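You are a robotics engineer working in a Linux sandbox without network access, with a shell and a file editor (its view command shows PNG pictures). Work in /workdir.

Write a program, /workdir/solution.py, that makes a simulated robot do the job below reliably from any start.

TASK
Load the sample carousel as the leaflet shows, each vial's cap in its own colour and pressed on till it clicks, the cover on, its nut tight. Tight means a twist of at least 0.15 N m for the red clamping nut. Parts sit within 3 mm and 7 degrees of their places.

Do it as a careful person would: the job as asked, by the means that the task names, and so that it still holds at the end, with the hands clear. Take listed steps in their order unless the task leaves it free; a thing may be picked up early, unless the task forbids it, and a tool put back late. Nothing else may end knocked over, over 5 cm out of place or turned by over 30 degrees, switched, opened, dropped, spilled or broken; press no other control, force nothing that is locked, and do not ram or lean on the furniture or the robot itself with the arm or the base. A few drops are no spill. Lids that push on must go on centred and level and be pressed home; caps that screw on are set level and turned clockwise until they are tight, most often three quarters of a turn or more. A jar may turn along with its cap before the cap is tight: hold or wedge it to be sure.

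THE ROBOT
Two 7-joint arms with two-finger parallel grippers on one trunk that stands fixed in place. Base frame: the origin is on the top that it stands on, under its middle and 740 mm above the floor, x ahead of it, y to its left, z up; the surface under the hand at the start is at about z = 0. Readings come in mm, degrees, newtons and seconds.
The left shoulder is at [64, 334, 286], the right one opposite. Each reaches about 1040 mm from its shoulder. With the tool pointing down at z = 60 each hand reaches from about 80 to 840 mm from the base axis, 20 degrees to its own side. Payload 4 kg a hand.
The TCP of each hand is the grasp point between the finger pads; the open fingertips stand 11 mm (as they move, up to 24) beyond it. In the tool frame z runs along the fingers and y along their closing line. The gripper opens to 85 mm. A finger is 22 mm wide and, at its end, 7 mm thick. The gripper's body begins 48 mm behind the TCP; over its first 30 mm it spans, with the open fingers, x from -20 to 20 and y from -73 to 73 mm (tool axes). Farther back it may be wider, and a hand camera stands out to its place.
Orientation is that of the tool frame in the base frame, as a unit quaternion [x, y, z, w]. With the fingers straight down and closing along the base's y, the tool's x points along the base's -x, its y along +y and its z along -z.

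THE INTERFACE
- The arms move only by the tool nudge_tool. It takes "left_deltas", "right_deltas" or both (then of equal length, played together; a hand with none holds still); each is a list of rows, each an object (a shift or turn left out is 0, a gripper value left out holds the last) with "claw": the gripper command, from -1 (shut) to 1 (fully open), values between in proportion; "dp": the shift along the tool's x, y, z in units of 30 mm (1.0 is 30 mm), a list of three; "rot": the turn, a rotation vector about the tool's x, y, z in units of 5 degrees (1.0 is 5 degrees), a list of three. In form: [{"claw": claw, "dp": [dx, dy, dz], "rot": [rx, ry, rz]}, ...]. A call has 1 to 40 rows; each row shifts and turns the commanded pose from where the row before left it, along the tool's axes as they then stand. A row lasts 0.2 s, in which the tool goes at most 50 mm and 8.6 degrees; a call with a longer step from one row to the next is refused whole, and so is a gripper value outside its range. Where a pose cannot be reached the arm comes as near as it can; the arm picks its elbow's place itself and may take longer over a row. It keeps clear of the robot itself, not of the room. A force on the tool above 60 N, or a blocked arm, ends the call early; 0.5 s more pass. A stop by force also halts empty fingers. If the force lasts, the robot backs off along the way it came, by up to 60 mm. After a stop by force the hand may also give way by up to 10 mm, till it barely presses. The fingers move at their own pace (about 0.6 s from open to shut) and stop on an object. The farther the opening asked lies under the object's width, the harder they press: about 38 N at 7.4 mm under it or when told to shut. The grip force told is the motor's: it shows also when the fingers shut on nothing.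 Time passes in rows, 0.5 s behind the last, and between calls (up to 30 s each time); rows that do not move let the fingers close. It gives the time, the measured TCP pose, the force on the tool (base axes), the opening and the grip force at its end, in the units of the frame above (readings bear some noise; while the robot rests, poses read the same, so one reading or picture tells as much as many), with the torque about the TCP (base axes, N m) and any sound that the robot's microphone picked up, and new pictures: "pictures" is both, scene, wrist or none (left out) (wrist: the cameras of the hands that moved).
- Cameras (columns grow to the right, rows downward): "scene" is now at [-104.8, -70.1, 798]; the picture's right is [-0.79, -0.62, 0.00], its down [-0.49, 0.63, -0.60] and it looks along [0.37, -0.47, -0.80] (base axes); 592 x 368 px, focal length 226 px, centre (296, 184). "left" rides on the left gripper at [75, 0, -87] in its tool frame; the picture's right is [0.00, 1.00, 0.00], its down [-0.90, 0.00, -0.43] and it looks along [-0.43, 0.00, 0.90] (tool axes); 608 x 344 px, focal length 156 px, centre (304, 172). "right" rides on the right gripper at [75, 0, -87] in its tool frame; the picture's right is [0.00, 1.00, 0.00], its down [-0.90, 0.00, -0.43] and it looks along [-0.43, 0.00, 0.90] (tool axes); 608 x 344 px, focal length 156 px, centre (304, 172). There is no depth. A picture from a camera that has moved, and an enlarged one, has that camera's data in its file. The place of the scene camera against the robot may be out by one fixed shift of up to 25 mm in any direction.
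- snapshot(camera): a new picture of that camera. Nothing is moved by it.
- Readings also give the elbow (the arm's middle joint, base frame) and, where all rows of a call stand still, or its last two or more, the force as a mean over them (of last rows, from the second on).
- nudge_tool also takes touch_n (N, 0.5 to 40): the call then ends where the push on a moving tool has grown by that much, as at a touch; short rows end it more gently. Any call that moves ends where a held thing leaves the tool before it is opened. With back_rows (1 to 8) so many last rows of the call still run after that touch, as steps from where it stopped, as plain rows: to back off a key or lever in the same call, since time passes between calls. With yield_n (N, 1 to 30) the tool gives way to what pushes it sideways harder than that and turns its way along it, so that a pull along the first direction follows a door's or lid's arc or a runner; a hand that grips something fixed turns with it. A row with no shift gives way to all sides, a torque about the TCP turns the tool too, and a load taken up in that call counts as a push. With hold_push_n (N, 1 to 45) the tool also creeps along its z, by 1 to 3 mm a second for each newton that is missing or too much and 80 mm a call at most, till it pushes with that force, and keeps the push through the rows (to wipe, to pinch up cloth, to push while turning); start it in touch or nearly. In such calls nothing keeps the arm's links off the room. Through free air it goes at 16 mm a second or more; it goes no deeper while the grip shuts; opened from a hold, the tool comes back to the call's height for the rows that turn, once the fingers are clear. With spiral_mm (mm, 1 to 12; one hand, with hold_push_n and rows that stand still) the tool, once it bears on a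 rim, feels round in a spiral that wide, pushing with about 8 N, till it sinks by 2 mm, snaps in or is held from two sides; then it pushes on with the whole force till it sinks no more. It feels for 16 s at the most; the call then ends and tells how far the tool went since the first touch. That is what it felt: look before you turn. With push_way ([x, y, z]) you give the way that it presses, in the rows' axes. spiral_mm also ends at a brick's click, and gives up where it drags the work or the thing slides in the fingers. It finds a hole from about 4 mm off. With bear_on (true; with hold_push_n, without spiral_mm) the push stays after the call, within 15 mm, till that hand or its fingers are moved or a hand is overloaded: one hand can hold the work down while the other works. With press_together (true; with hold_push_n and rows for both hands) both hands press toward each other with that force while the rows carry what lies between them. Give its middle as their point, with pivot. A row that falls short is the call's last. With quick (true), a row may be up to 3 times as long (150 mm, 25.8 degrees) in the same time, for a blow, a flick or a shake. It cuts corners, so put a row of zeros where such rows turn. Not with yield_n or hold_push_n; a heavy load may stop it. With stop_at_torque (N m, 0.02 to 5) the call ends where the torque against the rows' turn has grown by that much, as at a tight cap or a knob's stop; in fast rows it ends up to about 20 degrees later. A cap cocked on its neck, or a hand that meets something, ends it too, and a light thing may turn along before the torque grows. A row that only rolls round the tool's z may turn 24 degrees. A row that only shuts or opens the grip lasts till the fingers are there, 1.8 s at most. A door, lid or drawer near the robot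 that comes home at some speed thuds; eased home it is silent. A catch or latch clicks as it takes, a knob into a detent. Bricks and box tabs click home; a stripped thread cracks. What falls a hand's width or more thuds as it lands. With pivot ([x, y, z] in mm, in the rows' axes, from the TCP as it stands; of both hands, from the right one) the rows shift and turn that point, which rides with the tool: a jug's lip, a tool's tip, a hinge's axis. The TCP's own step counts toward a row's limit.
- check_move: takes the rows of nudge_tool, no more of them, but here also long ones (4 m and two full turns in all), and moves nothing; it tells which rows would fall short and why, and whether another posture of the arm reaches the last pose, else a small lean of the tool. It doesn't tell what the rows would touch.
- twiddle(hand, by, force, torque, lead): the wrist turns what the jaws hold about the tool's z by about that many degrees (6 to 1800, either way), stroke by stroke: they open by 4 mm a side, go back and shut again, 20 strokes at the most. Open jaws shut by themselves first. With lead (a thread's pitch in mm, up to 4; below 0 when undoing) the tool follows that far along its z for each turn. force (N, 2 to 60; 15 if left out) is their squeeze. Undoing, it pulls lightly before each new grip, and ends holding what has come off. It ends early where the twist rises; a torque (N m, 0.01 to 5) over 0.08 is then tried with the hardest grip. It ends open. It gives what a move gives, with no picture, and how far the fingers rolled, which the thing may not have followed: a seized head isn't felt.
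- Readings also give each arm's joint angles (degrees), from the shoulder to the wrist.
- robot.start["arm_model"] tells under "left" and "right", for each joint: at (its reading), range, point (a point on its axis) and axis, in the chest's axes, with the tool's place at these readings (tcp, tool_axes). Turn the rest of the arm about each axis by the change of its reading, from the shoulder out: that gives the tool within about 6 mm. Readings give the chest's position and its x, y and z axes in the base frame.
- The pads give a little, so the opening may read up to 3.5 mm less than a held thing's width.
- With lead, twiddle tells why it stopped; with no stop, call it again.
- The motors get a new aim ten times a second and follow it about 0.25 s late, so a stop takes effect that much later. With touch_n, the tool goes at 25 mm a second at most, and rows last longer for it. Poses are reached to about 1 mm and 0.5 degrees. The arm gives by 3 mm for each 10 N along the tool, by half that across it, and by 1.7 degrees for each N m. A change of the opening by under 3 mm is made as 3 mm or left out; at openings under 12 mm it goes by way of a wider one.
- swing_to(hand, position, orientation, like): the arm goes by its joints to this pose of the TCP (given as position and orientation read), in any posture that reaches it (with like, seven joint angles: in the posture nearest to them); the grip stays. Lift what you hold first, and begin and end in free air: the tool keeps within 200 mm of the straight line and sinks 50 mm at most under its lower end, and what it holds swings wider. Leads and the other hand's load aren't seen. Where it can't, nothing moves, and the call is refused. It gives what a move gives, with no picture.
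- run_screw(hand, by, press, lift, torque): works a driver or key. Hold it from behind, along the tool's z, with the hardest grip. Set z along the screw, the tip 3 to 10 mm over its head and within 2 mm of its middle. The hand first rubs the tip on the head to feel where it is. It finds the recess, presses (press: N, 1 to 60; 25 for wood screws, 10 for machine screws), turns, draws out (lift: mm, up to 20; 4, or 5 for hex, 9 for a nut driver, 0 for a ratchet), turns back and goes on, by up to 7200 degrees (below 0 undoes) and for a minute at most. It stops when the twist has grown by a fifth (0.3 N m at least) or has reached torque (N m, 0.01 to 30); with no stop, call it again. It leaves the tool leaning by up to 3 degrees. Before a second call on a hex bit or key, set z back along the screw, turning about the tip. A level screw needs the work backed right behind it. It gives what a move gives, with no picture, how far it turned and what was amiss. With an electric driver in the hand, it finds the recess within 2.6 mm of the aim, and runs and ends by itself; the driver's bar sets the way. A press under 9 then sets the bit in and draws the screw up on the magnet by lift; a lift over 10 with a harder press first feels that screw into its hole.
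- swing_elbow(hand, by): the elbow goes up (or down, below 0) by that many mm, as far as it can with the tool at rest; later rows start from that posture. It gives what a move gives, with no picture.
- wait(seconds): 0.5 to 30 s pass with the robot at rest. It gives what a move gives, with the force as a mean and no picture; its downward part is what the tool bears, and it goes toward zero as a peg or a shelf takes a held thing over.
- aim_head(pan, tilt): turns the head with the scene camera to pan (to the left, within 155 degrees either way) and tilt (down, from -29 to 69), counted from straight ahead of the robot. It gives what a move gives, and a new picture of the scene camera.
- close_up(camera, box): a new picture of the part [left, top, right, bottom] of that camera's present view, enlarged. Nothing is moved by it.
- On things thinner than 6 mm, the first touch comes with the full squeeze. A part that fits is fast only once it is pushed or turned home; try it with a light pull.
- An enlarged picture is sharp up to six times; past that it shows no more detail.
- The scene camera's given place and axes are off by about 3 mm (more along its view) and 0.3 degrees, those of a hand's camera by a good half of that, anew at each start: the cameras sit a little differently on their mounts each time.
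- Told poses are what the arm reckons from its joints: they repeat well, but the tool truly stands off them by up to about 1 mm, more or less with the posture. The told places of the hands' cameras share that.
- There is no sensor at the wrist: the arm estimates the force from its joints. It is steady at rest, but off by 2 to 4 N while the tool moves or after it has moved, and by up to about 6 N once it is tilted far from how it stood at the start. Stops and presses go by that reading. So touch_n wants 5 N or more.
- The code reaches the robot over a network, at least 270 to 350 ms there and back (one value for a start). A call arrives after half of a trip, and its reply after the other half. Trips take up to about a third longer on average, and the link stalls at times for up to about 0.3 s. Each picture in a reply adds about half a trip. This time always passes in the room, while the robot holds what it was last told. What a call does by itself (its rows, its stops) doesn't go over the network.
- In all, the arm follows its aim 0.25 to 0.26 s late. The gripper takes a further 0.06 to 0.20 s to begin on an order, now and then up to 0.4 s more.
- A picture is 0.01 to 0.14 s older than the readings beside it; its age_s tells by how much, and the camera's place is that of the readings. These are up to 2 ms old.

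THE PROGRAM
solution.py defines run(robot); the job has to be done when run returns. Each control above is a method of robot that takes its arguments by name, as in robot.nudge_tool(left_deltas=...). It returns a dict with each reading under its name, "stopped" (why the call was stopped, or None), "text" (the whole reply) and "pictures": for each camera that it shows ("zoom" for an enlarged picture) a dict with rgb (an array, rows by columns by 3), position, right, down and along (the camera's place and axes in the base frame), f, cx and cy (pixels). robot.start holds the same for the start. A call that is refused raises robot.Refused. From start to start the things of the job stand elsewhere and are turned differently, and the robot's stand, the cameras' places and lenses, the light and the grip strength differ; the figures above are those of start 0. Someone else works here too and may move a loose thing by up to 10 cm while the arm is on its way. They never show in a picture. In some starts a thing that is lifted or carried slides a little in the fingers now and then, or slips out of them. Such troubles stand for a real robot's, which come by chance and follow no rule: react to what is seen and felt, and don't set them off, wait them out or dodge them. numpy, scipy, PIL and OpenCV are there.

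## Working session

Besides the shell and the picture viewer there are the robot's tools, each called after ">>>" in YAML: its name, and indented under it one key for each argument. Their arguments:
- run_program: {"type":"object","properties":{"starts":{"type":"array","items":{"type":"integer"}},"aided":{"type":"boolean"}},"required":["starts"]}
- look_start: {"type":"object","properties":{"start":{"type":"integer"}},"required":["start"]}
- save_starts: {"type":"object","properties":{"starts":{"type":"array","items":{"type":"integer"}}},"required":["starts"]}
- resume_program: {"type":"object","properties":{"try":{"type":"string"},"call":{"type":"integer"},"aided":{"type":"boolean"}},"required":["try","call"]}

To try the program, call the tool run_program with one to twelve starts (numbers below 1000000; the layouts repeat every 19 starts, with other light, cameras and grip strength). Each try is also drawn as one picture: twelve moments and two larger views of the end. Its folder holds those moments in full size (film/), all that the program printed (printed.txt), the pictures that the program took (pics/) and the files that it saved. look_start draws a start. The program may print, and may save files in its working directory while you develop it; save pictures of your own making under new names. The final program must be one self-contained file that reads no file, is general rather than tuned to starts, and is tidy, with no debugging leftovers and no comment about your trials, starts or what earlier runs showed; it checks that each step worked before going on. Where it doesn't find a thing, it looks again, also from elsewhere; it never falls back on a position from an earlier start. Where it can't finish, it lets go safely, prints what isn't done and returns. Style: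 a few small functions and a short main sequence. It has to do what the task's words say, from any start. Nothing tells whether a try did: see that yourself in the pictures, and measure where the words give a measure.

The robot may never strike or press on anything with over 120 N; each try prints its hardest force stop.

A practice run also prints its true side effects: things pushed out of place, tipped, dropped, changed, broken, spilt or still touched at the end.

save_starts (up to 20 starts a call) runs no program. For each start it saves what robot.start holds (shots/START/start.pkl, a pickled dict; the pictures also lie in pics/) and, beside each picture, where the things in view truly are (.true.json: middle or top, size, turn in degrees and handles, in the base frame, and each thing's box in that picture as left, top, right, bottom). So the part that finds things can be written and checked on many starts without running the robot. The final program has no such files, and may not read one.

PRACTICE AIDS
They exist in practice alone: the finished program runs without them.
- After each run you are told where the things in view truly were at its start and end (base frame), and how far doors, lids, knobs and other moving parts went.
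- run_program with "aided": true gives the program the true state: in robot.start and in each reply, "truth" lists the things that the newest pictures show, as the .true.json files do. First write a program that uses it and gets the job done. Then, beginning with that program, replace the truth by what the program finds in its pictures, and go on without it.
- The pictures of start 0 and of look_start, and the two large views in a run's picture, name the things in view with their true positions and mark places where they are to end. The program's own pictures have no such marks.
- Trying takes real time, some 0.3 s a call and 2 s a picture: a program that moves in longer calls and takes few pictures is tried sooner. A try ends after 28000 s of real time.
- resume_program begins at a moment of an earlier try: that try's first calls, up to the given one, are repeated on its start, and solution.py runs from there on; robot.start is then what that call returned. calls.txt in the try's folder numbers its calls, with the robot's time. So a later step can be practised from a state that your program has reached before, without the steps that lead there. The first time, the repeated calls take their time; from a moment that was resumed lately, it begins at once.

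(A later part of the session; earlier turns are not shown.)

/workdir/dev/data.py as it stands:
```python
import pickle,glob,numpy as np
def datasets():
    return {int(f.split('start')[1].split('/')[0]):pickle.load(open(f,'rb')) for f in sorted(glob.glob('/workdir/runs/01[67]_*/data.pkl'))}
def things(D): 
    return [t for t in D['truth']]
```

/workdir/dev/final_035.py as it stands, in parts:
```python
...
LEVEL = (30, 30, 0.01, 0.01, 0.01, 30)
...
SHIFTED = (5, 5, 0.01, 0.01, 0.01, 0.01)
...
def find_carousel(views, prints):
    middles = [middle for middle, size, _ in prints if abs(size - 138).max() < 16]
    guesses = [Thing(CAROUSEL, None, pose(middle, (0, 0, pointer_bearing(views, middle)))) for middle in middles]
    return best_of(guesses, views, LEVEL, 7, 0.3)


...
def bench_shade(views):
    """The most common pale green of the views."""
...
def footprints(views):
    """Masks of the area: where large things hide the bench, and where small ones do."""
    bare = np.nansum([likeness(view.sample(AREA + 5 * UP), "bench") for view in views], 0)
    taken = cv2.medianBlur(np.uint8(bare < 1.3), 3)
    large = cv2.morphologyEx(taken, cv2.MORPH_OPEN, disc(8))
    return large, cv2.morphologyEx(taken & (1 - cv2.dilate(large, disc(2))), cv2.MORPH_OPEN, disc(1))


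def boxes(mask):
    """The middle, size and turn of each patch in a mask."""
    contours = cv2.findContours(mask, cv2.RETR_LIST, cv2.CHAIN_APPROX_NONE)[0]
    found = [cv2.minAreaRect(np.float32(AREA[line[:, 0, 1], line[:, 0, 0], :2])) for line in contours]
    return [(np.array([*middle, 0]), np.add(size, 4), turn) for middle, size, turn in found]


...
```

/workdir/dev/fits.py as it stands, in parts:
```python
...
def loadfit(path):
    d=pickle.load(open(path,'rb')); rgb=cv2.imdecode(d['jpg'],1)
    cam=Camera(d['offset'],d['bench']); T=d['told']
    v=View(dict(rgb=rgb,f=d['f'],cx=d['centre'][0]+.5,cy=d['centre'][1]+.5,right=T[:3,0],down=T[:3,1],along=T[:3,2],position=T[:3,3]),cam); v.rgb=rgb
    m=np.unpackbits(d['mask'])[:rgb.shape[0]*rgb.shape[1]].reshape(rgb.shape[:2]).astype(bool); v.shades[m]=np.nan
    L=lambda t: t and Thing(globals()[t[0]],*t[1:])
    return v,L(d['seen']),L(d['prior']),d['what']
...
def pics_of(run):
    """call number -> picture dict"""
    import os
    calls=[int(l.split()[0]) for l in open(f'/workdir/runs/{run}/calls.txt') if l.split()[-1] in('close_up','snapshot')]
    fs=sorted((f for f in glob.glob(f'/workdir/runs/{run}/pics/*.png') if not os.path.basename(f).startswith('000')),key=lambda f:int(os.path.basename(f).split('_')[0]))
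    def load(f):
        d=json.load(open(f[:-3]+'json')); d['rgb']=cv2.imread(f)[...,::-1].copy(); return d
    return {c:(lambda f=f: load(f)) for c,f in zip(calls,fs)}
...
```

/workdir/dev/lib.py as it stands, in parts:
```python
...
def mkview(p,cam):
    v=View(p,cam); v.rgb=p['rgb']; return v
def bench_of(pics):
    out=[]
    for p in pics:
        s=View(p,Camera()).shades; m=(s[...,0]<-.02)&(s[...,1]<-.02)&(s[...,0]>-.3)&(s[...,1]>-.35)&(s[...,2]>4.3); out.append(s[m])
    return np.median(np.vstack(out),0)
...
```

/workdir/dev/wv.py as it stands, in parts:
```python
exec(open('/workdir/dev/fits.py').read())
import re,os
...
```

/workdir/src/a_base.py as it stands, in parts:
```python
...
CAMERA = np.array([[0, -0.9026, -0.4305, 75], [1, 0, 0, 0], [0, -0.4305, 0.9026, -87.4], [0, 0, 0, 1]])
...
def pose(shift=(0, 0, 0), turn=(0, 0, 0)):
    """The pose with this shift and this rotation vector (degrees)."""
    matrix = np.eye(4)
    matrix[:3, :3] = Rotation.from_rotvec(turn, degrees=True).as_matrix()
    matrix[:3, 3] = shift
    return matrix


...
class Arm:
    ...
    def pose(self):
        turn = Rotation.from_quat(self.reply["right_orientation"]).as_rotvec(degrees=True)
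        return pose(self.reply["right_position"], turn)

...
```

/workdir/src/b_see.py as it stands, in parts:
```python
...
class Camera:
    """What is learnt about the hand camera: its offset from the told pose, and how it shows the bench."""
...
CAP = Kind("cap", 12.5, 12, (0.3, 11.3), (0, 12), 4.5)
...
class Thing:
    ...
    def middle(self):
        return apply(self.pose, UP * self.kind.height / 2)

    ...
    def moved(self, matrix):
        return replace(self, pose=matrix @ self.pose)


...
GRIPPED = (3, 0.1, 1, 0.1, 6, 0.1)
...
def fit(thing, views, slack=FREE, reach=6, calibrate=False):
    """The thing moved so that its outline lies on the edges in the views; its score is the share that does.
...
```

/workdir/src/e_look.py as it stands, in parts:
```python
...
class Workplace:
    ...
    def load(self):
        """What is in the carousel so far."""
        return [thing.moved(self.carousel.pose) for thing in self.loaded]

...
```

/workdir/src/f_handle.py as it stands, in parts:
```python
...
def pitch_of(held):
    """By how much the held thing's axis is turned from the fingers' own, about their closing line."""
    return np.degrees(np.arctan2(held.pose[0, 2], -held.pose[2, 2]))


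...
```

View /workdir/pics/m.png

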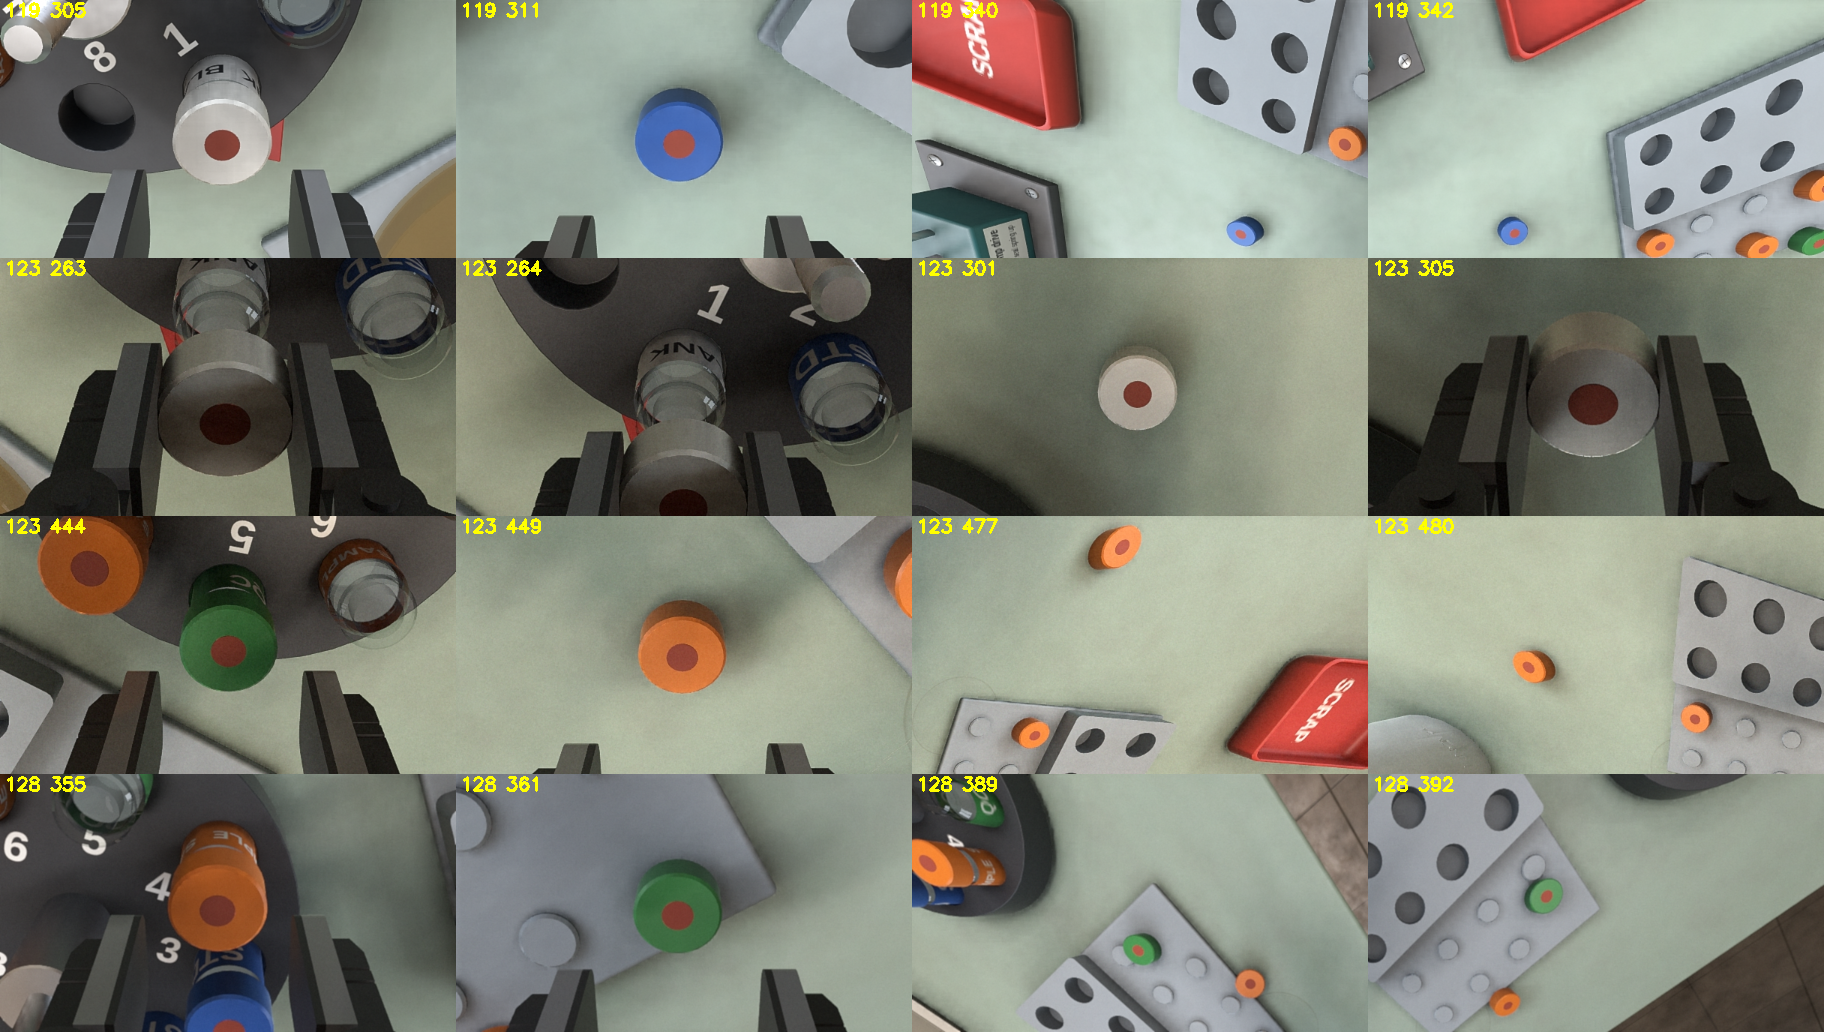

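```bash
cd /workdir && sed -n 212,242p runs/035_start123/calls.txt; ls runs/035_start123/pics | grep png | awk -F_ '$1>=250 && $1<=280' | tr '\n' ' '
```

```text
212 358.0 s close_up
213 359.8 s check_move
214 361.2 s nudge_tool
215 365.7 s nudge_tool
216 366.9 s nudge_tool
217 367.3 s close_up
218 370.7 s nudge_tool
219 372.2 s nudge_tool
220 373.7 s nudge_tool
221 374.2 s close_up
222 374.9 s check_move
223 376.3 s nudge_tool
224 382.2 s nudge_tool
225 382.6 s close_up
226 385.4 s nudge_tool
227 385.7 s close_up
228 386.3 s close_up
229 387.6 s nudge_tool
230 388.6 s nudge_tool
231 390.9 s nudge_tool
232 391.4 s check_move
233 392.8 s nudge_tool
234 397.7 s nudge_tool
235 403.3 s nudge_tool
236 404.6 s nudge_tool
237 406.1 s nudge_tool
238 407.6 s nudge_tool
239 409.5 s nudge_tool
240 410.7 s nudge_tool
241 414.5 s nudge_tool
242 414.9 s snapshot
252_zoom.png 256_zoom.png 261_zoom.png 263_zoom.png 264_zoom.png 279_right.png 
```

```bash
cd /workdir && cat > solution.py <<'E'
import numpy as np
def run(robot):
    s=robot.start
    for k,v in s.items():
        if k.startswith('right') or k in('stopped','heard','text','time_s'): print(k,str(v)[:700])
E
python - <<'E'
import json
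for n in (252,256,261,263,264):
    d=json.load(open(f'/workdir/runs/035_start123/pics/{n}_zoom.json')); print(n,d)
E
```

```text
252 {'position': [418.0, -297.5, 173.9], 'right': [0.0023, -1.0, -0.0033], 'down': [-0.9015, -0.0035, 0.4328], 'along': [-0.4328, 0.0019, -0.9015], 'f': 837.4, 'cx': 309.4, 'cy': 198.9, 'age_s': 0.029}
256 {'position': [418.1, -296.3, 139.7], 'right': [0.0023, -1.0, -0.0031], 'down': [-0.9014, -0.0034, 0.433], 'along': [-0.433, 0.0018, -0.9014], 'f': 937.9, 'cx': 301.0, 'cy': 24.5, 'age_s': 0.021}
261 {'position': [483.7, -617.5, 221.1], 'right': [-0.0053, 1.0, -0.0037], 'down': [0.8938, 0.0064, 0.4485], 'along': [0.4485, -0.001, -0.8938], 'f': 374.4, 'cx': 259.5, 'cy': 329.4, 'age_s': 0.048}
263 {'position': [483.5, -618.0, 178.7], 'right': [-0.0053, 1.0, -0.0035], 'down': [0.8938, 0.0062, 0.4485], 'along': [0.4485, -0.0007, -0.8938], 'f': 924.0, 'cx': 301.0, 'cy': 29.7, 'age_s': 0.029}
264 {'position': [483.6, -618.0, 178.9], 'right': [-0.0053, 1.0, -0.0036], 'down': [0.8937, 0.0063, 0.4488], 'along': [0.4488, -0.0008, -0.8937], 'f': 877.1, 'cx': 304.0, 'cy': 152.3, 'age_s': 0.022}
```

>>> resume_program:
  try: "035_start123"
  call: 231

```text
start 123: the program ran to its end; ended at 391 s after 0 calls; force stops 0; side effects: as cap0 is still touched; picture: runs/036_start123/film.png
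truly, at the start (base frame, mm): sample carousel middle [518.0, -600.0, 50.0], turned 66.0 degrees; white vial middle [377.0, -419.0, 30.0], turned -45.0 degrees; blue vial middle [378.0, -356.0, 30.0], turned -45.0 degrees; blue vial middle [408.0, -450.0, 30.0], turned -45.0 degrees; orange vial middle [346.0, -388.0, 30.0], turned -45.0 degrees; green vial middle [380.0, -548.0, 30.0], turned -82.0 degrees; orange vial middle [254.0, -392.0, 24.0], turned 166.0 degrees; orange vial middle [441.0, -418.0, 30.0], turned -45.0 degrees; carousel cover middle [679.0, -751.0, 23.0], turned 134.0 degrees; white snap cap middle [343.0, -296.0, 6.0], turned -36.0 degrees; blue snap cap middle [255.0, -455.0, 11.0], turned 2.0 degrees; blue snap cap middle [343.0, -453.0, 12.0], turned 135.0 degrees; orange snap cap middle [343.0, -515.0, 12.0], turned 135.0 degrees; green snap cap middle [304.0, -530.0, 6.0], turned 46.0 degrees; orange snap cap middle [312.0, -422.0, 12.0], turned 135.0 degrees; orange snap cap middle [286.0, -354.0, 6.0], turned 68.0 degrees
truly, at the end (base frame, mm): sample carousel middle [518.0, -600.0, 50.0], turned 66.0 degrees; white vial middle [560.0, -619.0, 30.0], turned 146.0 degrees; blue vial middle [561.0, -579.0, 31.0], turned -166.0 degrees; blue vial middle [533.0, -550.0, 31.0], turned -120.0 degrees; orange vial middle [464.0, -616.0, 31.0], turned 25.0 degrees; green vial middle [464.0, -576.0, 31.0], turned -50.0 degrees; orange vial middle [493.0, -549.0, 31.0], turned 159.0 degrees; orange vial middle [491.0, -645.0, 31.0], turned 68.0 degrees; carousel cover middle [679.0, -751.0, 23.0], turned 134.0 degrees; white snap cap middle [560.0, -619.0, 53.0], turned 140.0 degrees; blue snap cap middle [255.0, -455.0, 11.0], turned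 2.0 degrees; blue snap cap middle [343.0, -453.0, 12.0], turned 135.0 degrees; orange snap cap middle [343.0, -515.0, 12.0], turned 135.0 degrees; green snap cap middle [304.0, -530.0, 6.0], turned 46.0 degrees; orange snap cap middle [312.0, -422.0, 12.0], turned 135.0 degrees; orange snap cap middle [286.0, -354.0, 6.0], turned 68.0 degrees
stopped None
text time_s: 390.9
left_position: [452.7, 72.6, 367.7]
left_orientation: [0.001, 1.0, 0.0, -0.001]
left_force: [-0.3, -0.2, 2.1]
left_ft_torque: [-0.01, -0.28, 0.02]
left_gripper_width: 85.2
left_finger_force: 0.0
left_joint angles: [33.8, 21.7, 1.2, 68.3, -0.5, 90.2, 147.4]
left_elbow: [191.9, 248.1, 676.9]
right_position: [559.7, -619.0, 69.3]
right_orientation: [0.001, 1.0, 0.001, 0.028]
right_force: [-0.8, 0.5, 5.1]
right_ft_torque: [0.01, -0.03, 0.13]
right_gripper_width: 24.8
right_finger_force: 34.1
right_joint angles: [-27.0, 47.8, 7.5, 79.5, -9.5, 50.6, -142.2]
right_elbow: [335.9, -477.0, 567.8]
right joints allow a turn about the tool's z of: [60.0, -360.0]
chest position: [0.1, 0.1, 2
time_s 390.9
right_position [559.7, -619.0, 69.3]
right_orientation [0.001, 1.0, 0.001, 0.028]
right_force [-0.8, 0.5, 5.1]
right_ft_torque [0.01, -0.03, 0.13]
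right_gripper_width 24.8
right_finger_force 34.1
right_joint angles [-27.0, 47.8, 7.5, 79.5, -9.5, 50.6, -142.2]
right_elbow [335.9, -477.0, 567.8]
right joints allow a turn about the tool's z of [60.0, -360.0]
```

```bash
cd /workdir && cat > solution.py <<'E'
import numpy as np
def run(robot):
    def show(s): print(*(s[k] for k in ('time_s','right_position','right_force','stopped')), s.get('heard'))
    show(robot.start)
    for i in range(10):
        show(robot.nudge_tool(right_deltas=[{"dp":[0,0,2/30]}]))
E
grep -h "lower cap" runs/034_start*/log.txt | awk '{print $6,$7,$8,$9}' | tr -d '()' | awk '$4<49.5{print $3}' | sort -n | awk '{a[NR]=$1} END{print NR,a[1],a[2],a[3],a[int(NR/2)],a[NR]}'
```

```text
87 0.5 0.8 0.8 1.6 3.3
```

>>> resume_program:
  try: "035_start123"
  call: 230

```text
start 123: the program ran to its end; ended at 400 s after 10 calls; force stops 0; side effects: as cap0 is still touched; picture: runs/037_start123/film.png
truly, at the start (base frame, mm): sample carousel middle [518.0, -600.0, 50.0], turned 66.0 degrees; white vial middle [377.0, -419.0, 30.0], turned -45.0 degrees; blue vial middle [378.0, -356.0, 30.0], turned -45.0 degrees; blue vial middle [408.0, -450.0, 30.0], turned -45.0 degrees; orange vial middle [346.0, -388.0, 30.0], turned -45.0 degrees; green vial middle [380.0, -548.0, 30.0], turned -82.0 degrees; orange vial middle [254.0, -392.0, 24.0], turned 166.0 degrees; orange vial middle [441.0, -418.0, 30.0], turned -45.0 degrees; carousel cover middle [679.0, -751.0, 23.0], turned 134.0 degrees; white snap cap middle [343.0, -296.0, 6.0], turned -36.0 degrees; blue snap cap middle [255.0, -455.0, 11.0], turned 2.0 degrees; blue snap cap middle [343.0, -453.0, 12.0], turned 135.0 degrees; orange snap cap middle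 [343.0, -515.0, 12.0], turned 135.0 degrees; green snap cap middle [304.0, -530.0, 6.0], turned 46.0 degrees; orange snap cap middle [312.0, -422.0, 12.0], turned 135.0 degrees; orange snap cap middle [286.0, -354.0, 6.0], turned 68.0 degrees
truly, at the end (base frame, mm): sample carousel middle [518.0, -600.0, 50.0], turned 66.0 degrees; white vial middle [561.0, -619.0, 30.0], turned 146.0 degrees; blue vial middle [561.0, -579.0, 31.0], turned -166.0 degrees; blue vial middle [533.0, -550.0, 31.0], turned -120.0 degrees; orange vial middle [464.0, -616.0, 31.0], turned 25.0 degrees; green vial middle [464.0, -576.0, 31.0], turned -50.0 degrees; orange vial middle [493.0, -549.0, 31.0], turned 159.0 degrees; orange vial middle [491.0, -645.0, 31.0], turned 68.0 degrees; carousel cover middle [679.0, -751.0, 23.0], turned 134.0 degrees; white snap cap middle [561.0, -619.0, 52.0], turned 140.0 degrees; blue snap cap middle [255.0, -455.0, 11.0], turned 2.0 degrees; blue snap cap middle [343.0, -453.0, 12.0], turned 135.0 degrees; orange snap cap middle [343.0, -515.0, 12.0], turned 135.0 degrees; green snap cap middle [304.0, -530.0, 6.0], turned 46.0 degrees; orange snap cap middle [312.0, -422.0, 12.0], turned 135.0 degrees; orange snap cap middle [286.0, -354.0, 6.0], turned 68.0 degrees
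388.6 [558.7, -618.8, 84.9] [0.4, -0.5, 1.3] None None
389.7 [558.6, -618.6, 82.5] [0.8, -0.4, 0.7] None None
390.8 [558.7, -618.7, 80.8] [-0.1, -1.3, 1.4] None None
391.8 [558.8, -618.4, 78.8] [0.6, -2.1, 2.2] None None
392.9 [558.7, -618.7, 76.7] [-0.5, -1.6, 2.4] None None
393.9 [558.7, -618.6, 74.8] [-0.8, -1.7, 2.1] None None
395.2 [559.2, -618.8, 72.7] [-0.4, -0.5, 1.2] None None
396.2 [559.2, -618.7, 70.7] [-0.3, 0.4, 0.5] None None
397.3 [559.4, -619.0, 69.3] [-0.4, -0.8, 0.9] None None
398.4 [559.6, -619.1, 69.2] [-1.0, -0.3, 3.3] None None
399.5 [560.1, -619.2, 69.2] [-1.9, 0.2, 6.5] None None
```

```bash
cd /workdir && cat > solution.py <<'E'
import numpy as np, cv2
def run(robot):
    def show(s):
        cap=[t for t in s.get('truth',[]) if 'white' in t['name']]
        print(*(s[k] for k in ('time_s','right_position','right_force','right_gripper_width','right_finger_force')), [(t['centre'],t['tilt']) for t in cap])
    show(robot.nudge_tool(right_deltas=[{}],pictures='wrist'))
    for i in range(9):
        show(robot.nudge_tool(right_deltas=[{"dp":[0,0,2/30]}],pictures='wrist'))
        cv2.imwrite(f'z{i}.png',robot.close_up(camera='right',box=[250,160,358,221])['pictures']['zoom']['rgb'][...,::-1])
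E
```

```text
(no output)
```

>>> resume_program:
  try: "035_start123"
  call: 230
  aided: true

```text
start 123: the program ran to its end; ended at 406 s after 19 calls; force stops 0; side effects: as cap0 is still touched; picture: runs/038_start123/film.png
truly, at the start (base frame, mm): sample carousel middle [518.0, -600.0, 50.0], turned 66.0 degrees; white vial middle [377.0, -419.0, 30.0], turned -45.0 degrees; blue vial middle [378.0, -356.0, 30.0], turned -45.0 degrees; blue vial middle [408.0, -450.0, 30.0], turned -45.0 degrees; orange vial middle [346.0, -388.0, 30.0], turned -45.0 degrees; green vial middle [380.0, -548.0, 30.0], turned -82.0 degrees; orange vial middle [254.0, -392.0, 24.0], turned 166.0 degrees; orange vial middle [441.0, -418.0, 30.0], turned -45.0 degrees; carousel cover middle [679.0, -751.0, 23.0], turned 134.0 degrees; white snap cap middle [343.0, -296.0, 6.0], turned -36.0 degrees; blue snap cap middle [255.0, -455.0, 11.0], turned 2.0 degrees; blue snap cap middle [343.0, -453.0, 12.0], turned 135.0 degrees; orange snap cap middle [343.0, -515.0, 12.0], turned 135.0 degrees; green snap cap middle [304.0, -530.0, 6.0], turned 46.0 degrees; orange snap cap middle [312.0, -422.0, 12.0], turned 135.0 degrees; orange snap cap middle [286.0, -354.0, 6.0], turned 68.0 degrees
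truly, at the end (base frame, mm): sample carousel middle [518.0, -600.0, 50.0], turned 66.0 degrees; white vial middle [560.0, -619.0, 30.0], turned 146.0 degrees; blue vial middle [561.0, -579.0, 31.0], turned -166.0 degrees; blue vial middle [533.0, -550.0, 31.0], turned -120.0 degrees; orange vial middle [464.0, -616.0, 31.0], turned 25.0 degrees; green vial middle [464.0, -576.0, 31.0], turned -50.0 degrees; orange vial middle [493.0, -549.0, 31.0], turned 159.0 degrees; orange vial middle [491.0, -645.0, 31.0], turned 68.0 degrees; carousel cover middle [679.0, -751.0, 23.0], turned 134.0 degrees; white snap cap middle [560.0, -619.0, 53.0], turned 140.0 degrees; blue snap cap middle [255.0, -455.0, 11.0], turned 2.0 degrees; blue snap cap middle [343.0, -453.0, 12.0], turned 135.0 degrees; orange snap cap middle [343.0, -515.0, 12.0], turned 135.0 degrees; green snap cap middle [304.0, -530.0, 6.0], turned 46.0 degrees; orange snap cap middle [312.0, -422.0, 12.0], turned 135.0 degrees; orange snap cap middle [286.0, -354.0, 6.0], turned 68.0 degrees
389.7 [558.7, -618.7, 85.0] [0.3, -0.5, 1.3] 24.8 33.8 [([561.0, -619.0, 31.0], 0), ([559.0, -619.0, 68.0], 3)]
390.9 [558.7, -618.8, 82.5] [0.6, -0.5, 1.6] 24.8 33.8 [([561.0, -619.0, 31.0], 0), ([559.0, -619.0, 66.0], 3)]
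392.8 [558.6, -618.6, 80.5] [-0.8, -0.1, 2.0] 24.8 33.6 [([561.0, -619.0, 31.0], 0), ([559.0, -619.0, 64.0], 3)]
394.6 [558.6, -618.5, 78.6] [-0.7, -0.1, 1.3] 24.8 34.1 [([561.0, -619.0, 31.0], 0), ([559.0, -619.0, 62.0], 3)]
396.4 [558.6, -618.6, 76.8] [-1.2, 1.4, 0.3] 24.8 33.9 [([561.0, -619.0, 31.0], 0), ([559.0, -619.0, 60.0], 3)]
398.1 [558.6, -618.4, 74.6] [-0.9, 2.0, 0.9] 24.8 33.6 [([560.0, -619.0, 31.0], 0), ([559.0, -619.0, 58.0], 3)]
399.9 [559.5, -619.2, 72.8] [-0.9, -0.8, 0.1] 24.8 33.6 [([560.0, -619.0, 31.0], 0), ([560.0, -619.0, 56.0], 3)]
401.7 [559.6, -618.9, 71.0] [0.0, 0.0, 0.8] 24.8 33.8 [([560.0, -619.0, 31.0], 0), ([560.0, -619.0, 54.0], 3)]
403.5 [559.7, -619.0, 69.2] [0.9, -0.4, 1.4] 24.8 33.4 [([560.0, -619.0, 31.0], 0), ([560.0, -619.0, 53.0], 3)]
405.3 [559.8, -619.2, 69.1] [0.4, -0.3, 4.0] 24.8 34.0 [([560.0, -619.0, 30.0], 0), ([560.0, -619.0, 53.0], 3)]
```

```bash
cd /workdir && python dev/build.py final && cat dev/fits.py dev/ed.py dev/build.py; ls runs/034_start10[45]/fit*.pkl | wc -l; nproc
```

```text
1377 lines
exec(open('/workdir/dev/lib.py').read())
def loadfit(path):
    d=pickle.load(open(path,'rb')); rgb=cv2.imdecode(d['jpg'],1)
    cam=Camera(d['offset'],d['bench']); T=d['told']
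    v=View(dict(rgb=rgb,f=d['f'],cx=d['centre'][0]+.5,cy=d['centre'][1]+.5,right=T[:3,0],down=T[:3,1],along=T[:3,2],position=T[:3,3]),cam); v.rgb=rgb
    m=np.unpackbits(d['mask'])[:rgb.shape[0]*rgb.shape[1]].reshape(rgb.shape[:2]).astype(bool); v.shades[m]=np.nan
    L=lambda t: t and Thing(globals()[t[0]],*t[1:])
    return v,L(d['seen']),L(d['prior']),d['what']
def state(path):
    d=pickle.load(open(path,'rb')); L=lambda t: t and Thing(globals()[t[0]],*t[1:])
    w=Workplace.__new__(Workplace); w.camera=Camera(d['offset'],d['bench']); w.ground=d['ground'].repeat(4,0).repeat(4,1)
    for k in ('carousel','tray','held','doubt'): setattr(w,k,L(d[k]))
    w.loose,w.loaded=list(map(L,d['loose'])),list(map(L,d['loaded'])); return w
def pics_of(run):
    """call number -> picture dict"""
    import os
    calls=[int(l.split()[0]) for l in open(f'/workdir/runs/{run}/calls.txt') if l.split()[-1] in('close_up','snapshot')]
    fs=sorted((f for f in glob.glob(f'/workdir/runs/{run}/pics/*.png') if not os.path.basename(f).startswith('000')),key=lambda f:int(os.path.basename(f).split('_')[0]))
    def load(f):
        d=json.load(open(f[:-3]+'json')); d['rgb']=cv2.imread(f)[...,::-1].copy(); return d
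    return {c:(lambda f=f: load(f)) for c,f in zip(calls,fs)}
def examined(run,call,statecall):
    """the state and the three views of the examine that ended at this call"""
    w=state(f'/workdir/runs/{run}/state{statecall:04d}.pkl'); P=pics_of(run)
    return w,[mkview(P[c](),w.camera) for c in sorted(c for c in P if c<=call)[-3:]]
def sub(f,a,b,n=1):
    f='/workdir/'+(f if '/' in f else 'src/'+{'a':'a_base','b':'b_see','c':'c_find','d':'d_room','e':'e_look','f':'f_handle','g':'g_job'}[f]+'.py')
    s=open(f).read(); assert s.count(a)>=1,(f,a); open(f,'w').write(s.replace(a,b,n))
def block(f,a,b,new):
    f='/workdir/src/'+{'a':'a_base','b':'b_see','c':'c_find','d':'d_room','e':'e_look','f':'f_handle','g':'g_job'}[f]+'.py'
    s=open(f).read(); i=s.index(a); j=s.index(b,i+1) if b else len(s); open(f,'w').write(s[:i]+new+s[j:])
import sys,glob
s=''.join(open(f).read() for f in sorted(glob.glob('/workdir/src/*.py')))
if 'final' in sys.argv: s=''.join(l for l in s.splitlines(True) if not l.rstrip().endswith('#dev'))
else: s+=open('/workdir/dev/hooks.py').read()+''.join(open(f).read() for f in sys.argv[1:])
compile(s,'s','exec'); open('/workdir/solution.py','w').write(s); print(s.count('\n'),'lines')
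303
2
```

```bash
cd /workdir && cat dev/lib.py | head -30; cat > dev/zslide.py <<'E'
import os; os.environ['OMP_NUM_THREADS']='1'
exec(open('/workdir/dev/fits.py').read())
import collections
res=collections.defaultdict(list)
for run in sorted(glob.glob('/workdir/runs/03[24]_start*')):
    for f in sorted(glob.glob(run+'/fit*.pkl')):
        d=pickle.load(open(f,'rb'))
        if d['what']!='hand': continue
        v,seen,prior,_=loadfit(f)
        if seen.kind is CAP: seen2=replace(seen,colour=None)
        else: seen2=seen
        g=fit(seen2,[v],(5,.1,6,.1,6,.1),2)
        res[seen.kind.name].append((g.middle[2]-prior.middle[2],g.middle[0]-seen.middle[0],g.score,seen.score,seen.colour,f[14:]))
pickle.dump(dict(res),open('/workdir/dev/zs.pkl','wb'))
for k,r in res.items():
    z=np.array([x[0] for x in r]); print(k,len(z),np.percentile(z,[0,1,5,25,50,75,95,99,100]).round(1))
    for x in sorted(r,key=lambda x:-abs(x[0]-np.median(z)))[:8]: print('   ',np.round(x[:4],2),*x[4:])
E
time python dev/zslide.py
```

```text
import sys,glob,json,pickle; sys.path.insert(0,'/workdir/dev')
exec(''.join(open(f).read() for f in sorted(glob.glob('/workdir/src/*.py'))))
from data import *
import tools
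from tools import save
np.set_printoptions(suppress=True,precision=2,linewidth=170)
def mkview(p,cam):
    v=View(p,cam); v.rgb=p['rgb']; return v
def bench_of(pics):
    out=[]
    for p in pics:
        s=View(p,Camera()).shades; m=(s[...,0]<-.02)&(s[...,1]<-.02)&(s[...,0]>-.3)&(s[...,1]>-.35)&(s[...,2]>4.3); out.append(s[m])
    return np.median(np.vstack(out),0)
def pix(v,P):
    s=apply(np.linalg.inv(v.pose),P); return v.f*s[...,:2]/s[...,2:]+v.centre
def show(v,things,k=1,img=None,col=(255,0,255)):
    im=cv2.resize(v.rgb,None,fx=k,fy=k,interpolation=cv2.INTER_CUBIC) if img is None else img
    for t in things:
        for l in t.kind.outline(apply(np.linalg.inv(t.pose),v.pose[:3,3])):
            for u,w in (pix(v,apply(t.pose,l))+.5)*k:
                if abs(u)<1e4 and abs(w)<1e4: cv2.circle(im,(int(u),int(w)),1 if k>1 else 0,col,-1)
    return im
def true_carousel(D):
    t=[t for t in D['truth'] if t['name']=='sample carousel'][0]; a=t['yaw']-90
    return Thing(CAROUSEL,None,pose(np.array([*t['centre'][:2],0])-5.9*toward(a))@spin(a))
def calibrated(D):
    cam=Camera(); cam.bench=bench_of(D['survey']); V=[mkview(p,cam) for p in D['car']]
    c=fit(true_carousel(D),V,LEVEL,5,True); return cam,fit(c,V,LEVEL,2,True)
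vial 346 [-10.2  -5.3  -2.9  -1.1   0.5   1.3   2.2   3.2  11.5]
    [11.47 -0.98  0.84  0.9 ] white 032_start96/fit0061.pkl
    [-10.17   5.3    0.83   0.67] white 034_start114/fit0073.pkl
    [-8.94  4.24  0.82  0.71] white 032_start92/fit0067.pkl
    [-6.46  3.67  0.63  0.63] white 034_start113/fit0078.pkl
    [-5.41  2.77  0.76  0.71] white 034_start114/fit0079.pkl
    [-5.26  2.43  0.79  0.72] orange 032_start103/fit0141.pkl
    [-5.    2.78  0.79  0.83] white 032_start94/fit0079.pkl
    [-4.55  2.16  0.85  0.79] orange 032_start98/fit0193.pkl
cap 590 [-2.3 -1.5 -0.9 -0.4 -0.   0.3  0.7  1.   2. ]
    [-2.3   0.4   0.97  0.82] blue 032_start100/fit0308.pkl
    [ 2.03 -0.4   0.97  0.88] orange 034_start107/fit0328.pkl
    [-1.84  0.34  0.91  0.86] blue 034_start108/fit0299.pkl
    [-1.74  0.41  0.94  0.87] orange 034_start112/fit0386.pkl
    [-1.66  0.21  0.96  0.91] orange 034_start112/fit0367.pkl
    [-1.54  0.25  0.99  0.91] blue 034_start112/fit0278.pkl
    [-1.49  0.26  0.94  0.9 ] orange 032_start99/fit0402.pkl
    [-1.48  0.18  0.99  0.93] orange 034_start109/fit0347.pkl
cover 46 [-0.7 -0.6 -0.4 -0.1  0.6  1.4  1.9  2.3  2.4]
    [ 2.38 -0.03  0.9   0.9 ] None 032_start102/fit0411.pkl
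    [ 2.15 -0.06  0.93  0.93] None 034_start114/fit0514.pkl
    [ 1.96 -0.04  0.92  0.91] None 032_start97/fit0461.pkl
    [-0.67  0.01  0.87  0.88] None 032_start97/fit0467.pkl
    [-0.59  0.01  0.93  0.93] None 034_start116/fit0441.pkl
    [ 1.77 -0.03  0.93  0.93] None 034_start113/fit0430.pkl
    [-0.43  0.01  0.94  0.94] None 032_start99/fit0433.pkl
    [ 1.6  -0.04  0.95  0.96] None 032_start93/fit0442.pkl
nut 48 [-3.1 -3.  -2.7 -2.1 -0.8 -0.   1.1  2.4  3.4]
    [ 3.44 -0.55  0.81  0.85] red 034_start108/fit0569.pkl
    [-3.09  0.33  0.84  0.83] red 034_start106/fit0498.pkl
    [-2.82  0.65  0.82  0.83] red 032_start101/fit0489.pkl
    [ 1.22 -0.21  0.86  0.85] red 032_start102/fit0460.pkl
    [ 1.17 -0.01  0.88  0.94] red 032_start103/fit0473.pkl
    [-2.69  0.53  0.83  0.86] red 032_start97/fit0510.pkl
    [-2.67  0.27  0.97  0.95] red 034_start105/fit0478.pkl
    [-2.61  0.3   0.82  0.86] red 032_start94/fit0472.pkl
real	0m24.050s
user	0m19.960s
sys	0m1.789s
```

```bash
cd /workdir && cat > dev/t1.py <<'E'
exec(open('/workdir/dev/fits.py').read())
P=pics_of('035_start123')
cam=Camera(); cam.bench=bench_of([P[c]() for c in (4,6,8)])
ims=[]
for c in (221,227):
    v=mkview(P[c](),cam); v.told=CAMERA.copy()
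    prior=Thing(CAP,'white',pose((0,0,21.3),(0,180,0))@pose((0,0,-6)))
    a=fit(prior,[v],GRIPPED,3); b=fit(replace(a,colour=None),[v],GRIPPED,2)
    print(c,a.middle,a.score,pitch_of(a),b.middle,b.score,pitch_of(b))
    for sl in ((5,.1,6,.1,6,.1),(3,.1,3,.1,6,.1)):
        a2=fit(prior,[v],sl,3); b2=fit(replace(a2,colour=None),[v],sl,2); b3=fit(replace(a,colour=None),[v],sl,2)
        print('   ',sl,a2.middle,round(a2.score,2),b2.middle,round(b2.score,2),pitch_of(b2),b3.middle,round(b3.score,2),pitch_of(b3))
    ims.append(show(v,[b3],img=show(v,[b]),col=(0,255,0)))
cv2.imwrite('pics/m.png',np.hstack(ims)[...,::-1])
E
python dev/t1.py
```

```text
221 [-0.19 -0.01 22.61] 0.927536231884058 -1.558488096042372 [-0.4  -0.02 23.02] 0.9565217391304348 -1.4446445693187209
    (5, 0.1, 6, 0.1, 6, 0.1) [-0.46 -0.01 23.15] 0.93 [-0.5  -0.02 23.22] 0.96 -1.3527122768805606 [-0.5  -0.02 23.21] 0.96 -1.3731869233012806
    (3, 0.1, 3, 0.1, 6, 0.1) [-0.43 -0.01 23.09] 0.93 [-0.5  -0.02 23.21] 0.96 -1.360411139158595 [-0.49 -0.02 23.2 ] 0.97 -1.3565065806548415
227 [-1.26 -0.01 19.35] 0.9463604427403882 -0.611194993840562 [-0.82 -0.02 18.59] 0.9746893072267508 -0.9339097721351362
    (5, 0.1, 6, 0.1, 6, 0.1) [-0.77 -0.01 18.47] 0.9 [-0.65 -0.02 18.28] 0.98 -1.03834577421922 [-0.66 -0.02 18.29] 0.98 -1.0275580364904868
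    (3, 0.1, 3, 0.1, 6, 0.1) [-0.77 -0.01 18.5 ] 0.92 [-0.65 -0.02 18.28] 0.98 -1.0391681519975953 [-0.69 -0.02 18.33] 0.98 -1.0082638796853958
```

View /workdir/pics/m.png

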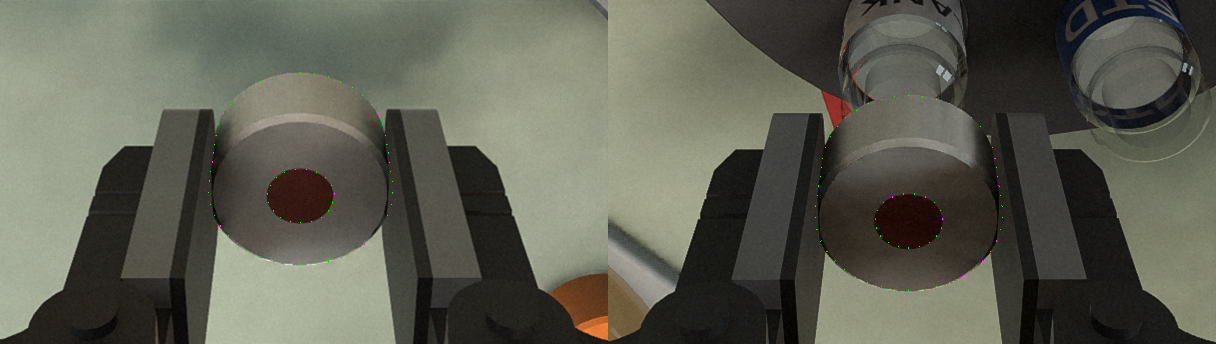

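```bash
cd /workdir && cat > dev/t1.py <<'E'
exec(open('/workdir/dev/fits.py').read())
P=pics_of('035_start123')
cam=Camera(); cam.bench=bench_of([P[c]() for c in (4,6,8)])
v=mkview(P[227](),cam); v.told=CAMERA.copy(); ims=[]
for x,z in ((-.4,23.0),(0,23.0),(-.8,23.5)):
    prior=Thing(CAP,'white',pose((x,0,z),(0,181.4,0))@pose((0,0,-6)))
    a=fit(prior,[v],GRIPPED,3); b=fit(replace(a,colour=None),[v],GRIPPED,2)
    print(a.middle,a.score,pitch_of(a),b.middle,b.score,pitch_of(b))
    ims.append(show(v,[b],k=2))
    slides = [pose(prior.middle + (0, 0, z), (0, turn, 0)) @ pose(-prior.middle) for z, turn in product((-16, -8, 0, 8), (-25, 0, 25))]
    for s in slides:
        g=fit(prior.moved(s),[v],(8, 0.1, 4, 0.1, 20, 0.1),6); print('     ',g.middle,round(g.score,2),round(pitch_of(g)),end=';')
    print()
cv2.imwrite('pics/m.png',ims[0][...,::-1])
E
python dev/t1.py
```

```text
[-1.77 -0.01 20.12] 0.9313707024280087 -0.32680618794736854 [-0.95 -0.02 18.82] 0.9756286300871343 -0.8412674508488422
      [-3.59 -0.03 10.79] 0.44 61;      [ 5.74  0.   -4.24] 0.76 -9;      [11.7   0.01 -5.27] 0.68 -43;      [-0.69 -0.01 18.32] 0.92 -1;      [-0.68 -0.01 18.31] 0.92 -1;      [-0.65 -0.01 18.27] 0.92 -1;      [-0.78 -0.01 18.49] 0.92 -1;      [-0.78 -0.01 18.5 ] 0.92 -1;      [-0.75 -0.01 18.47] 0.93 -1;      [ 2.02  0.01 30.14] 0.51 16;      [ 1.45 -0.01 32.22] 0.64 -23;      [ 2.29 -0.01 31.17] 0.59 -25;
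[-1.75 -0.01 20.1 ] 0.9314484711509265 -0.3520344058198167 [-0.95 -0.02 18.81] 0.9753856436581831 -0.8438798536802985
      [-7.47 -0.01 16.4 ] 0.81 67;      [ 5.72  0.   -4.17] 0.74 -10;      [11.66  0.01 -5.2 ] 0.66 -43;      [-0.69 -0.01 18.32] 0.92 -1;      [-0.68 -0.01 18.31] 0.92 -1;      [-0.65 -0.01 18.27] 0.92 -1;      [-0.78 -0.01 18.49] 0.92 -1;      [-0.8  -0.01 18.52] 0.93 -1;      [-0.75 -0.01 18.46] 0.95 -1;      [-1.12 -0.01 34.98] 0.53 -14;      [ 2.06  0.   31.19] 0.66 -24;      [ 2.34 -0.01 30.98] 0.66 -24;
[-2.06 -0.01 20.48] 0.8837452207311003 -0.10421569475420595 [-1.02 -0.02 18.94] 0.9758384163859741 -0.7884443566545034
      [12.14 -0.   -3.55] 0.59 17;      [ 5.72  0.   -4.15] 0.72 -9;      [11.49  0.   -4.91] 0.66 -43;      [-0.71 -0.01 18.33] 0.92 -1;      [-0.69 -0.01 18.33] 0.92 -1;      [-0.66 -0.01 18.29] 0.92 -1;      [-0.82 -0.01 18.55] 0.93 -1;      [-0.78 -0.01 18.51] 0.93 -1;      [-0.76 -0.01 18.48] 0.93 -1;      [-0.06  0.01 33.75] 0.49 13;      [ 2.01 -0.01 31.42] 0.63 -24;      [ 2.29 -0.01 31.08] 0.62 -25;
```

```bash
cd /workdir && cat > dev/t1.py <<'E'
exec(open('/workdir/dev/fits.py').read())
P=pics_of('035_start123')
cam=Camera(); W=[mkview(P[c](),cam) for c in range(4,21,2)]; cam.bench=bench_shade(W)
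large,small=footprints(W); car=find_carousel(W,boxes(large))
V=[mkview(P[c](),cam) for c in (22,24,26,28)]
for r in (6,2): car=fit(car,V,LEVEL,r,True)
print(car.pose[:3,3],car.score,cam.offset[:3,3],cam.bench)
v=mkview(P[217](),cam); cap=fit(Thing(CAP,'white',pose((343,-296,0))),[v],SHIFTED,4); print(cap.middle,cap.score)
held=Thing(CAP,'white',pose((0,0,21.3),(0,180,0))@pose((0,0,-6)))
ims=[]
for c in (221,227):
    v=mkview(P[c](),cam); v.told=CAMERA.copy()
    a=fit(held,[v],GRIPPED,3); b=fit(replace(a,colour=None),[v],GRIPPED,2)
    print(c,a.middle,a.score,pitch_of(a),b.middle,b.score,pitch_of(b)); held=replace(b,colour='white')
    ims.append(show(v,[b],img=show(v,[a]),col=(0,255,0)))
cv2.imwrite('pics/m.png',np.hstack(ims)[...,::-1])
E
python dev/t1.py; diff runs/035_start123/solution.py dev/final_035.py && echo same
```

```text
[ 512.32 -597.3    -0.  ] 0.9856719539650325 [-0.36 -0.64 -1.97] [-0.03 -0.14  5.1 ]
[ 343.39 -296.02    6.  ] 0.9825442179194852
221 [ 0.64 -0.   21.46] 0.9420289855072463 -1.1589032637423158 [ 0.62 -0.01 21.52] 0.9710144927536232 -1.171815879611833
227 [-0.7  -0.02 18.5 ] 0.9301423750183412 -0.1695471947419243 [ 0.19 -0.02 17.14] 0.9894356918667093 -0.6671189261657652
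same
```

```bash
cd /workdir && ls runs/038_start123/pics | head -5; cat > dev/t2.py <<'E'
exec(open('/workdir/dev/fits.py').read())
f=sorted(glob.glob('runs/038_start123/pics/*_right.json')); print(f[:3])
for g in f[:2]:
    d=json.load(open(g)); T=np.eye(4); T[:3]=np.transpose([d[k] for k in ('right','down','along','position')])
    A=pose((558.7,-618.7,85.0),Rotation.from_quat([0.001, 1.0, 0.001, 0.028]).as_rotvec(degrees=True))
    print(np.linalg.inv(A)@T)
print(CAMERA)
for run in sorted(glob.glob('/workdir/runs/034_start*'))[:6]:
    for f in sorted(glob.glob(run+'/fit*.pkl')):
        d=pickle.load(open(f,'rb'))
        if d['what']=='hand': print(d['told'][:3,3],d['told'][:3,2],d['offset'][:3,3]); break
E
python dev/t2.py
```

```text
269_right.json
269_right.png
270_right.json
270_right.png
271_zoom.json
['runs/038_start123/pics/269_right.json', 'runs/038_start123/pics/270_right.json', 'runs/038_start123/pics/272_right.json']
[[  0.    -0.9   -0.43  75.43]
 [  1.     0.     0.    -0.09]
 [  0.    -0.43   0.9  -87.36]
 [  0.     0.     0.     1.  ]]
[[  0.    -0.9   -0.43  75.35]
 [  1.     0.     0.     0.01]
 [  0.    -0.43   0.9  -85.15]
 [  0.     0.     0.     1.  ]]
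[[  0.    -0.9   -0.43  75.  ]
 [  1.     0.     0.     0.  ]
 [  0.    -0.43   0.9  -87.4 ]
 [  0.     0.     0.     1.  ]]
[ 75.46   0.15 -87.58] [-0.43  0.    0.9 ] [-0.63 -0.17  2.81]
[ 75.02  -0.23 -87.34] [-0.43 -0.    0.9 ] [-0.65 -0.22 -0.33]
[ 75.13  -0.02 -87.22] [-0.43  0.    0.9 ] [ 1.97  0.32 -0.09]
[ 75.44   0.01 -87.59] [-0.43 -0.    0.9 ] [ 1.49 -0.03 -1.62]
[ 75.38  -0.03 -87.27] [-0.43  0.    0.9 ] [-2.64 -1.36  3.48]
[ 74.99   0.18 -87.02] [-0.43 -0.    0.9 ] [ 0.46 -0.04  2.31]
```

```bash
cd /workdir && cat > dev/t1.py <<'E'
exec(open('/workdir/dev/fits.py').read())
P=pics_of('035_start123')
cam=Camera(); W=[mkview(P[c](),cam) for c in range(4,21,2)]; cam.bench=bench_shade(W)
large,small=footprints(W); car=find_carousel(W,boxes(large))
V=[mkview(P[c](),cam) for c in (22,24,26,28)]
for r in (6,2): car=fit(car,V,LEVEL,r,True)
rng=np.random.default_rng(0)
v=mkview(P[227](),cam); v.told=CAMERA.copy()
for i in range(16):
    held=Thing(CAP,'white',pose((0.6+rng.normal()*.5,0,21.8+rng.normal()*.5),(0,181.2+rng.normal(),0))@pose((0,0,-6)))
    a=fit(held,[v],GRIPPED,3); b=fit(replace(a,colour=None),[v],GRIPPED,2)
    print(held.middle,a.middle,round(a.score,2),round(pitch_of(a),1),b.middle,round(b.score,2),round(pitch_of(b),1))
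E
python dev/t1.py
```

```text
[ 0.66  0.   21.73] [-0.63 -0.01 18.46] 0.93 -0.3 [ 0.19 -0.01 17.13] 0.99 -0.7
[ 0.65  0.   21.53] [-0.47 -0.01 18.27] 0.94 -0.4 [ 0.23 -0.01 17.07] 0.99 -0.7
[ 1.25  0.   22.27] [ 0.2  -0.   22.27] 0.64 0.2 [ 0.21  0.   22.03] 0.73 1.4
[-0.03  0.   21.49] [-0.49 -0.01 18.28] 0.94 -0.4 [ 0.23 -0.01 17.07] 0.99 -0.7
[-0.56  0.   21.69] [-0.83 -0.01 18.64] 0.9 -0.0 [ 0.16 -0.01 17.19] 0.99 -0.6
[ 0.23  0.   21.53] [-0.49 -0.01 18.29] 0.94 -0.4 [ 0.23 -0.01 17.07] 0.99 -0.7
[ 0.81  0.   22.32] [ 0.03 -0.01 22.66] 0.65 -1.0 [ 0.23 -0.01 22.78] 0.7 -2.6
[ 1.28  0.   21.47] [ 0.57 -0.   21.8 ] 0.61 -0.2 [ 0.37  0.   21.83] 0.74 1.1
[ 1.05  0.   21.85] [ 0.25 -0.01 22.33] 0.62 -0.5 [ 0.26 -0.01 22.73] 0.64 -2.7
[ 0.14  0.   21.57] [-0.75 -0.01 18.56] 0.92 -0.1 [ 0.17 -0.01 17.16] 0.99 -0.7
[ 0.1  0.  21.7] [-0.65 -0.01 18.47] 0.93 -0.2 [ 0.19 -0.01 17.13] 0.99 -0.7
[ 0.87  0.   21.91] [-0.67 -0.   18.59] 0.96 0.1 [ 0.17 -0.01 17.17] 0.99 -0.6
[ 0.27  0.   21.74] [-0.64 -0.01 18.47] 0.93 -0.3 [ 0.19 -0.01 17.13] 0.99 -0.7
[ 1.35  0.   21.17] [-0.53 -0.01 18.29] 0.92 -0.4 [ 0.22 -0.01 17.07] 0.99 -0.7
[ 1.27  0.   22.19] [ 0.2  -0.01 22.44] 0.64 -0.7 [ 0.31 -0.01 22.67] 0.67 -2.7
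[ 0.44  0.   22.53] [-1.73 -0.01 21.36] 0.7 -8.1 [-0.32 -0.01 18.04] 0.99 -0.7
```

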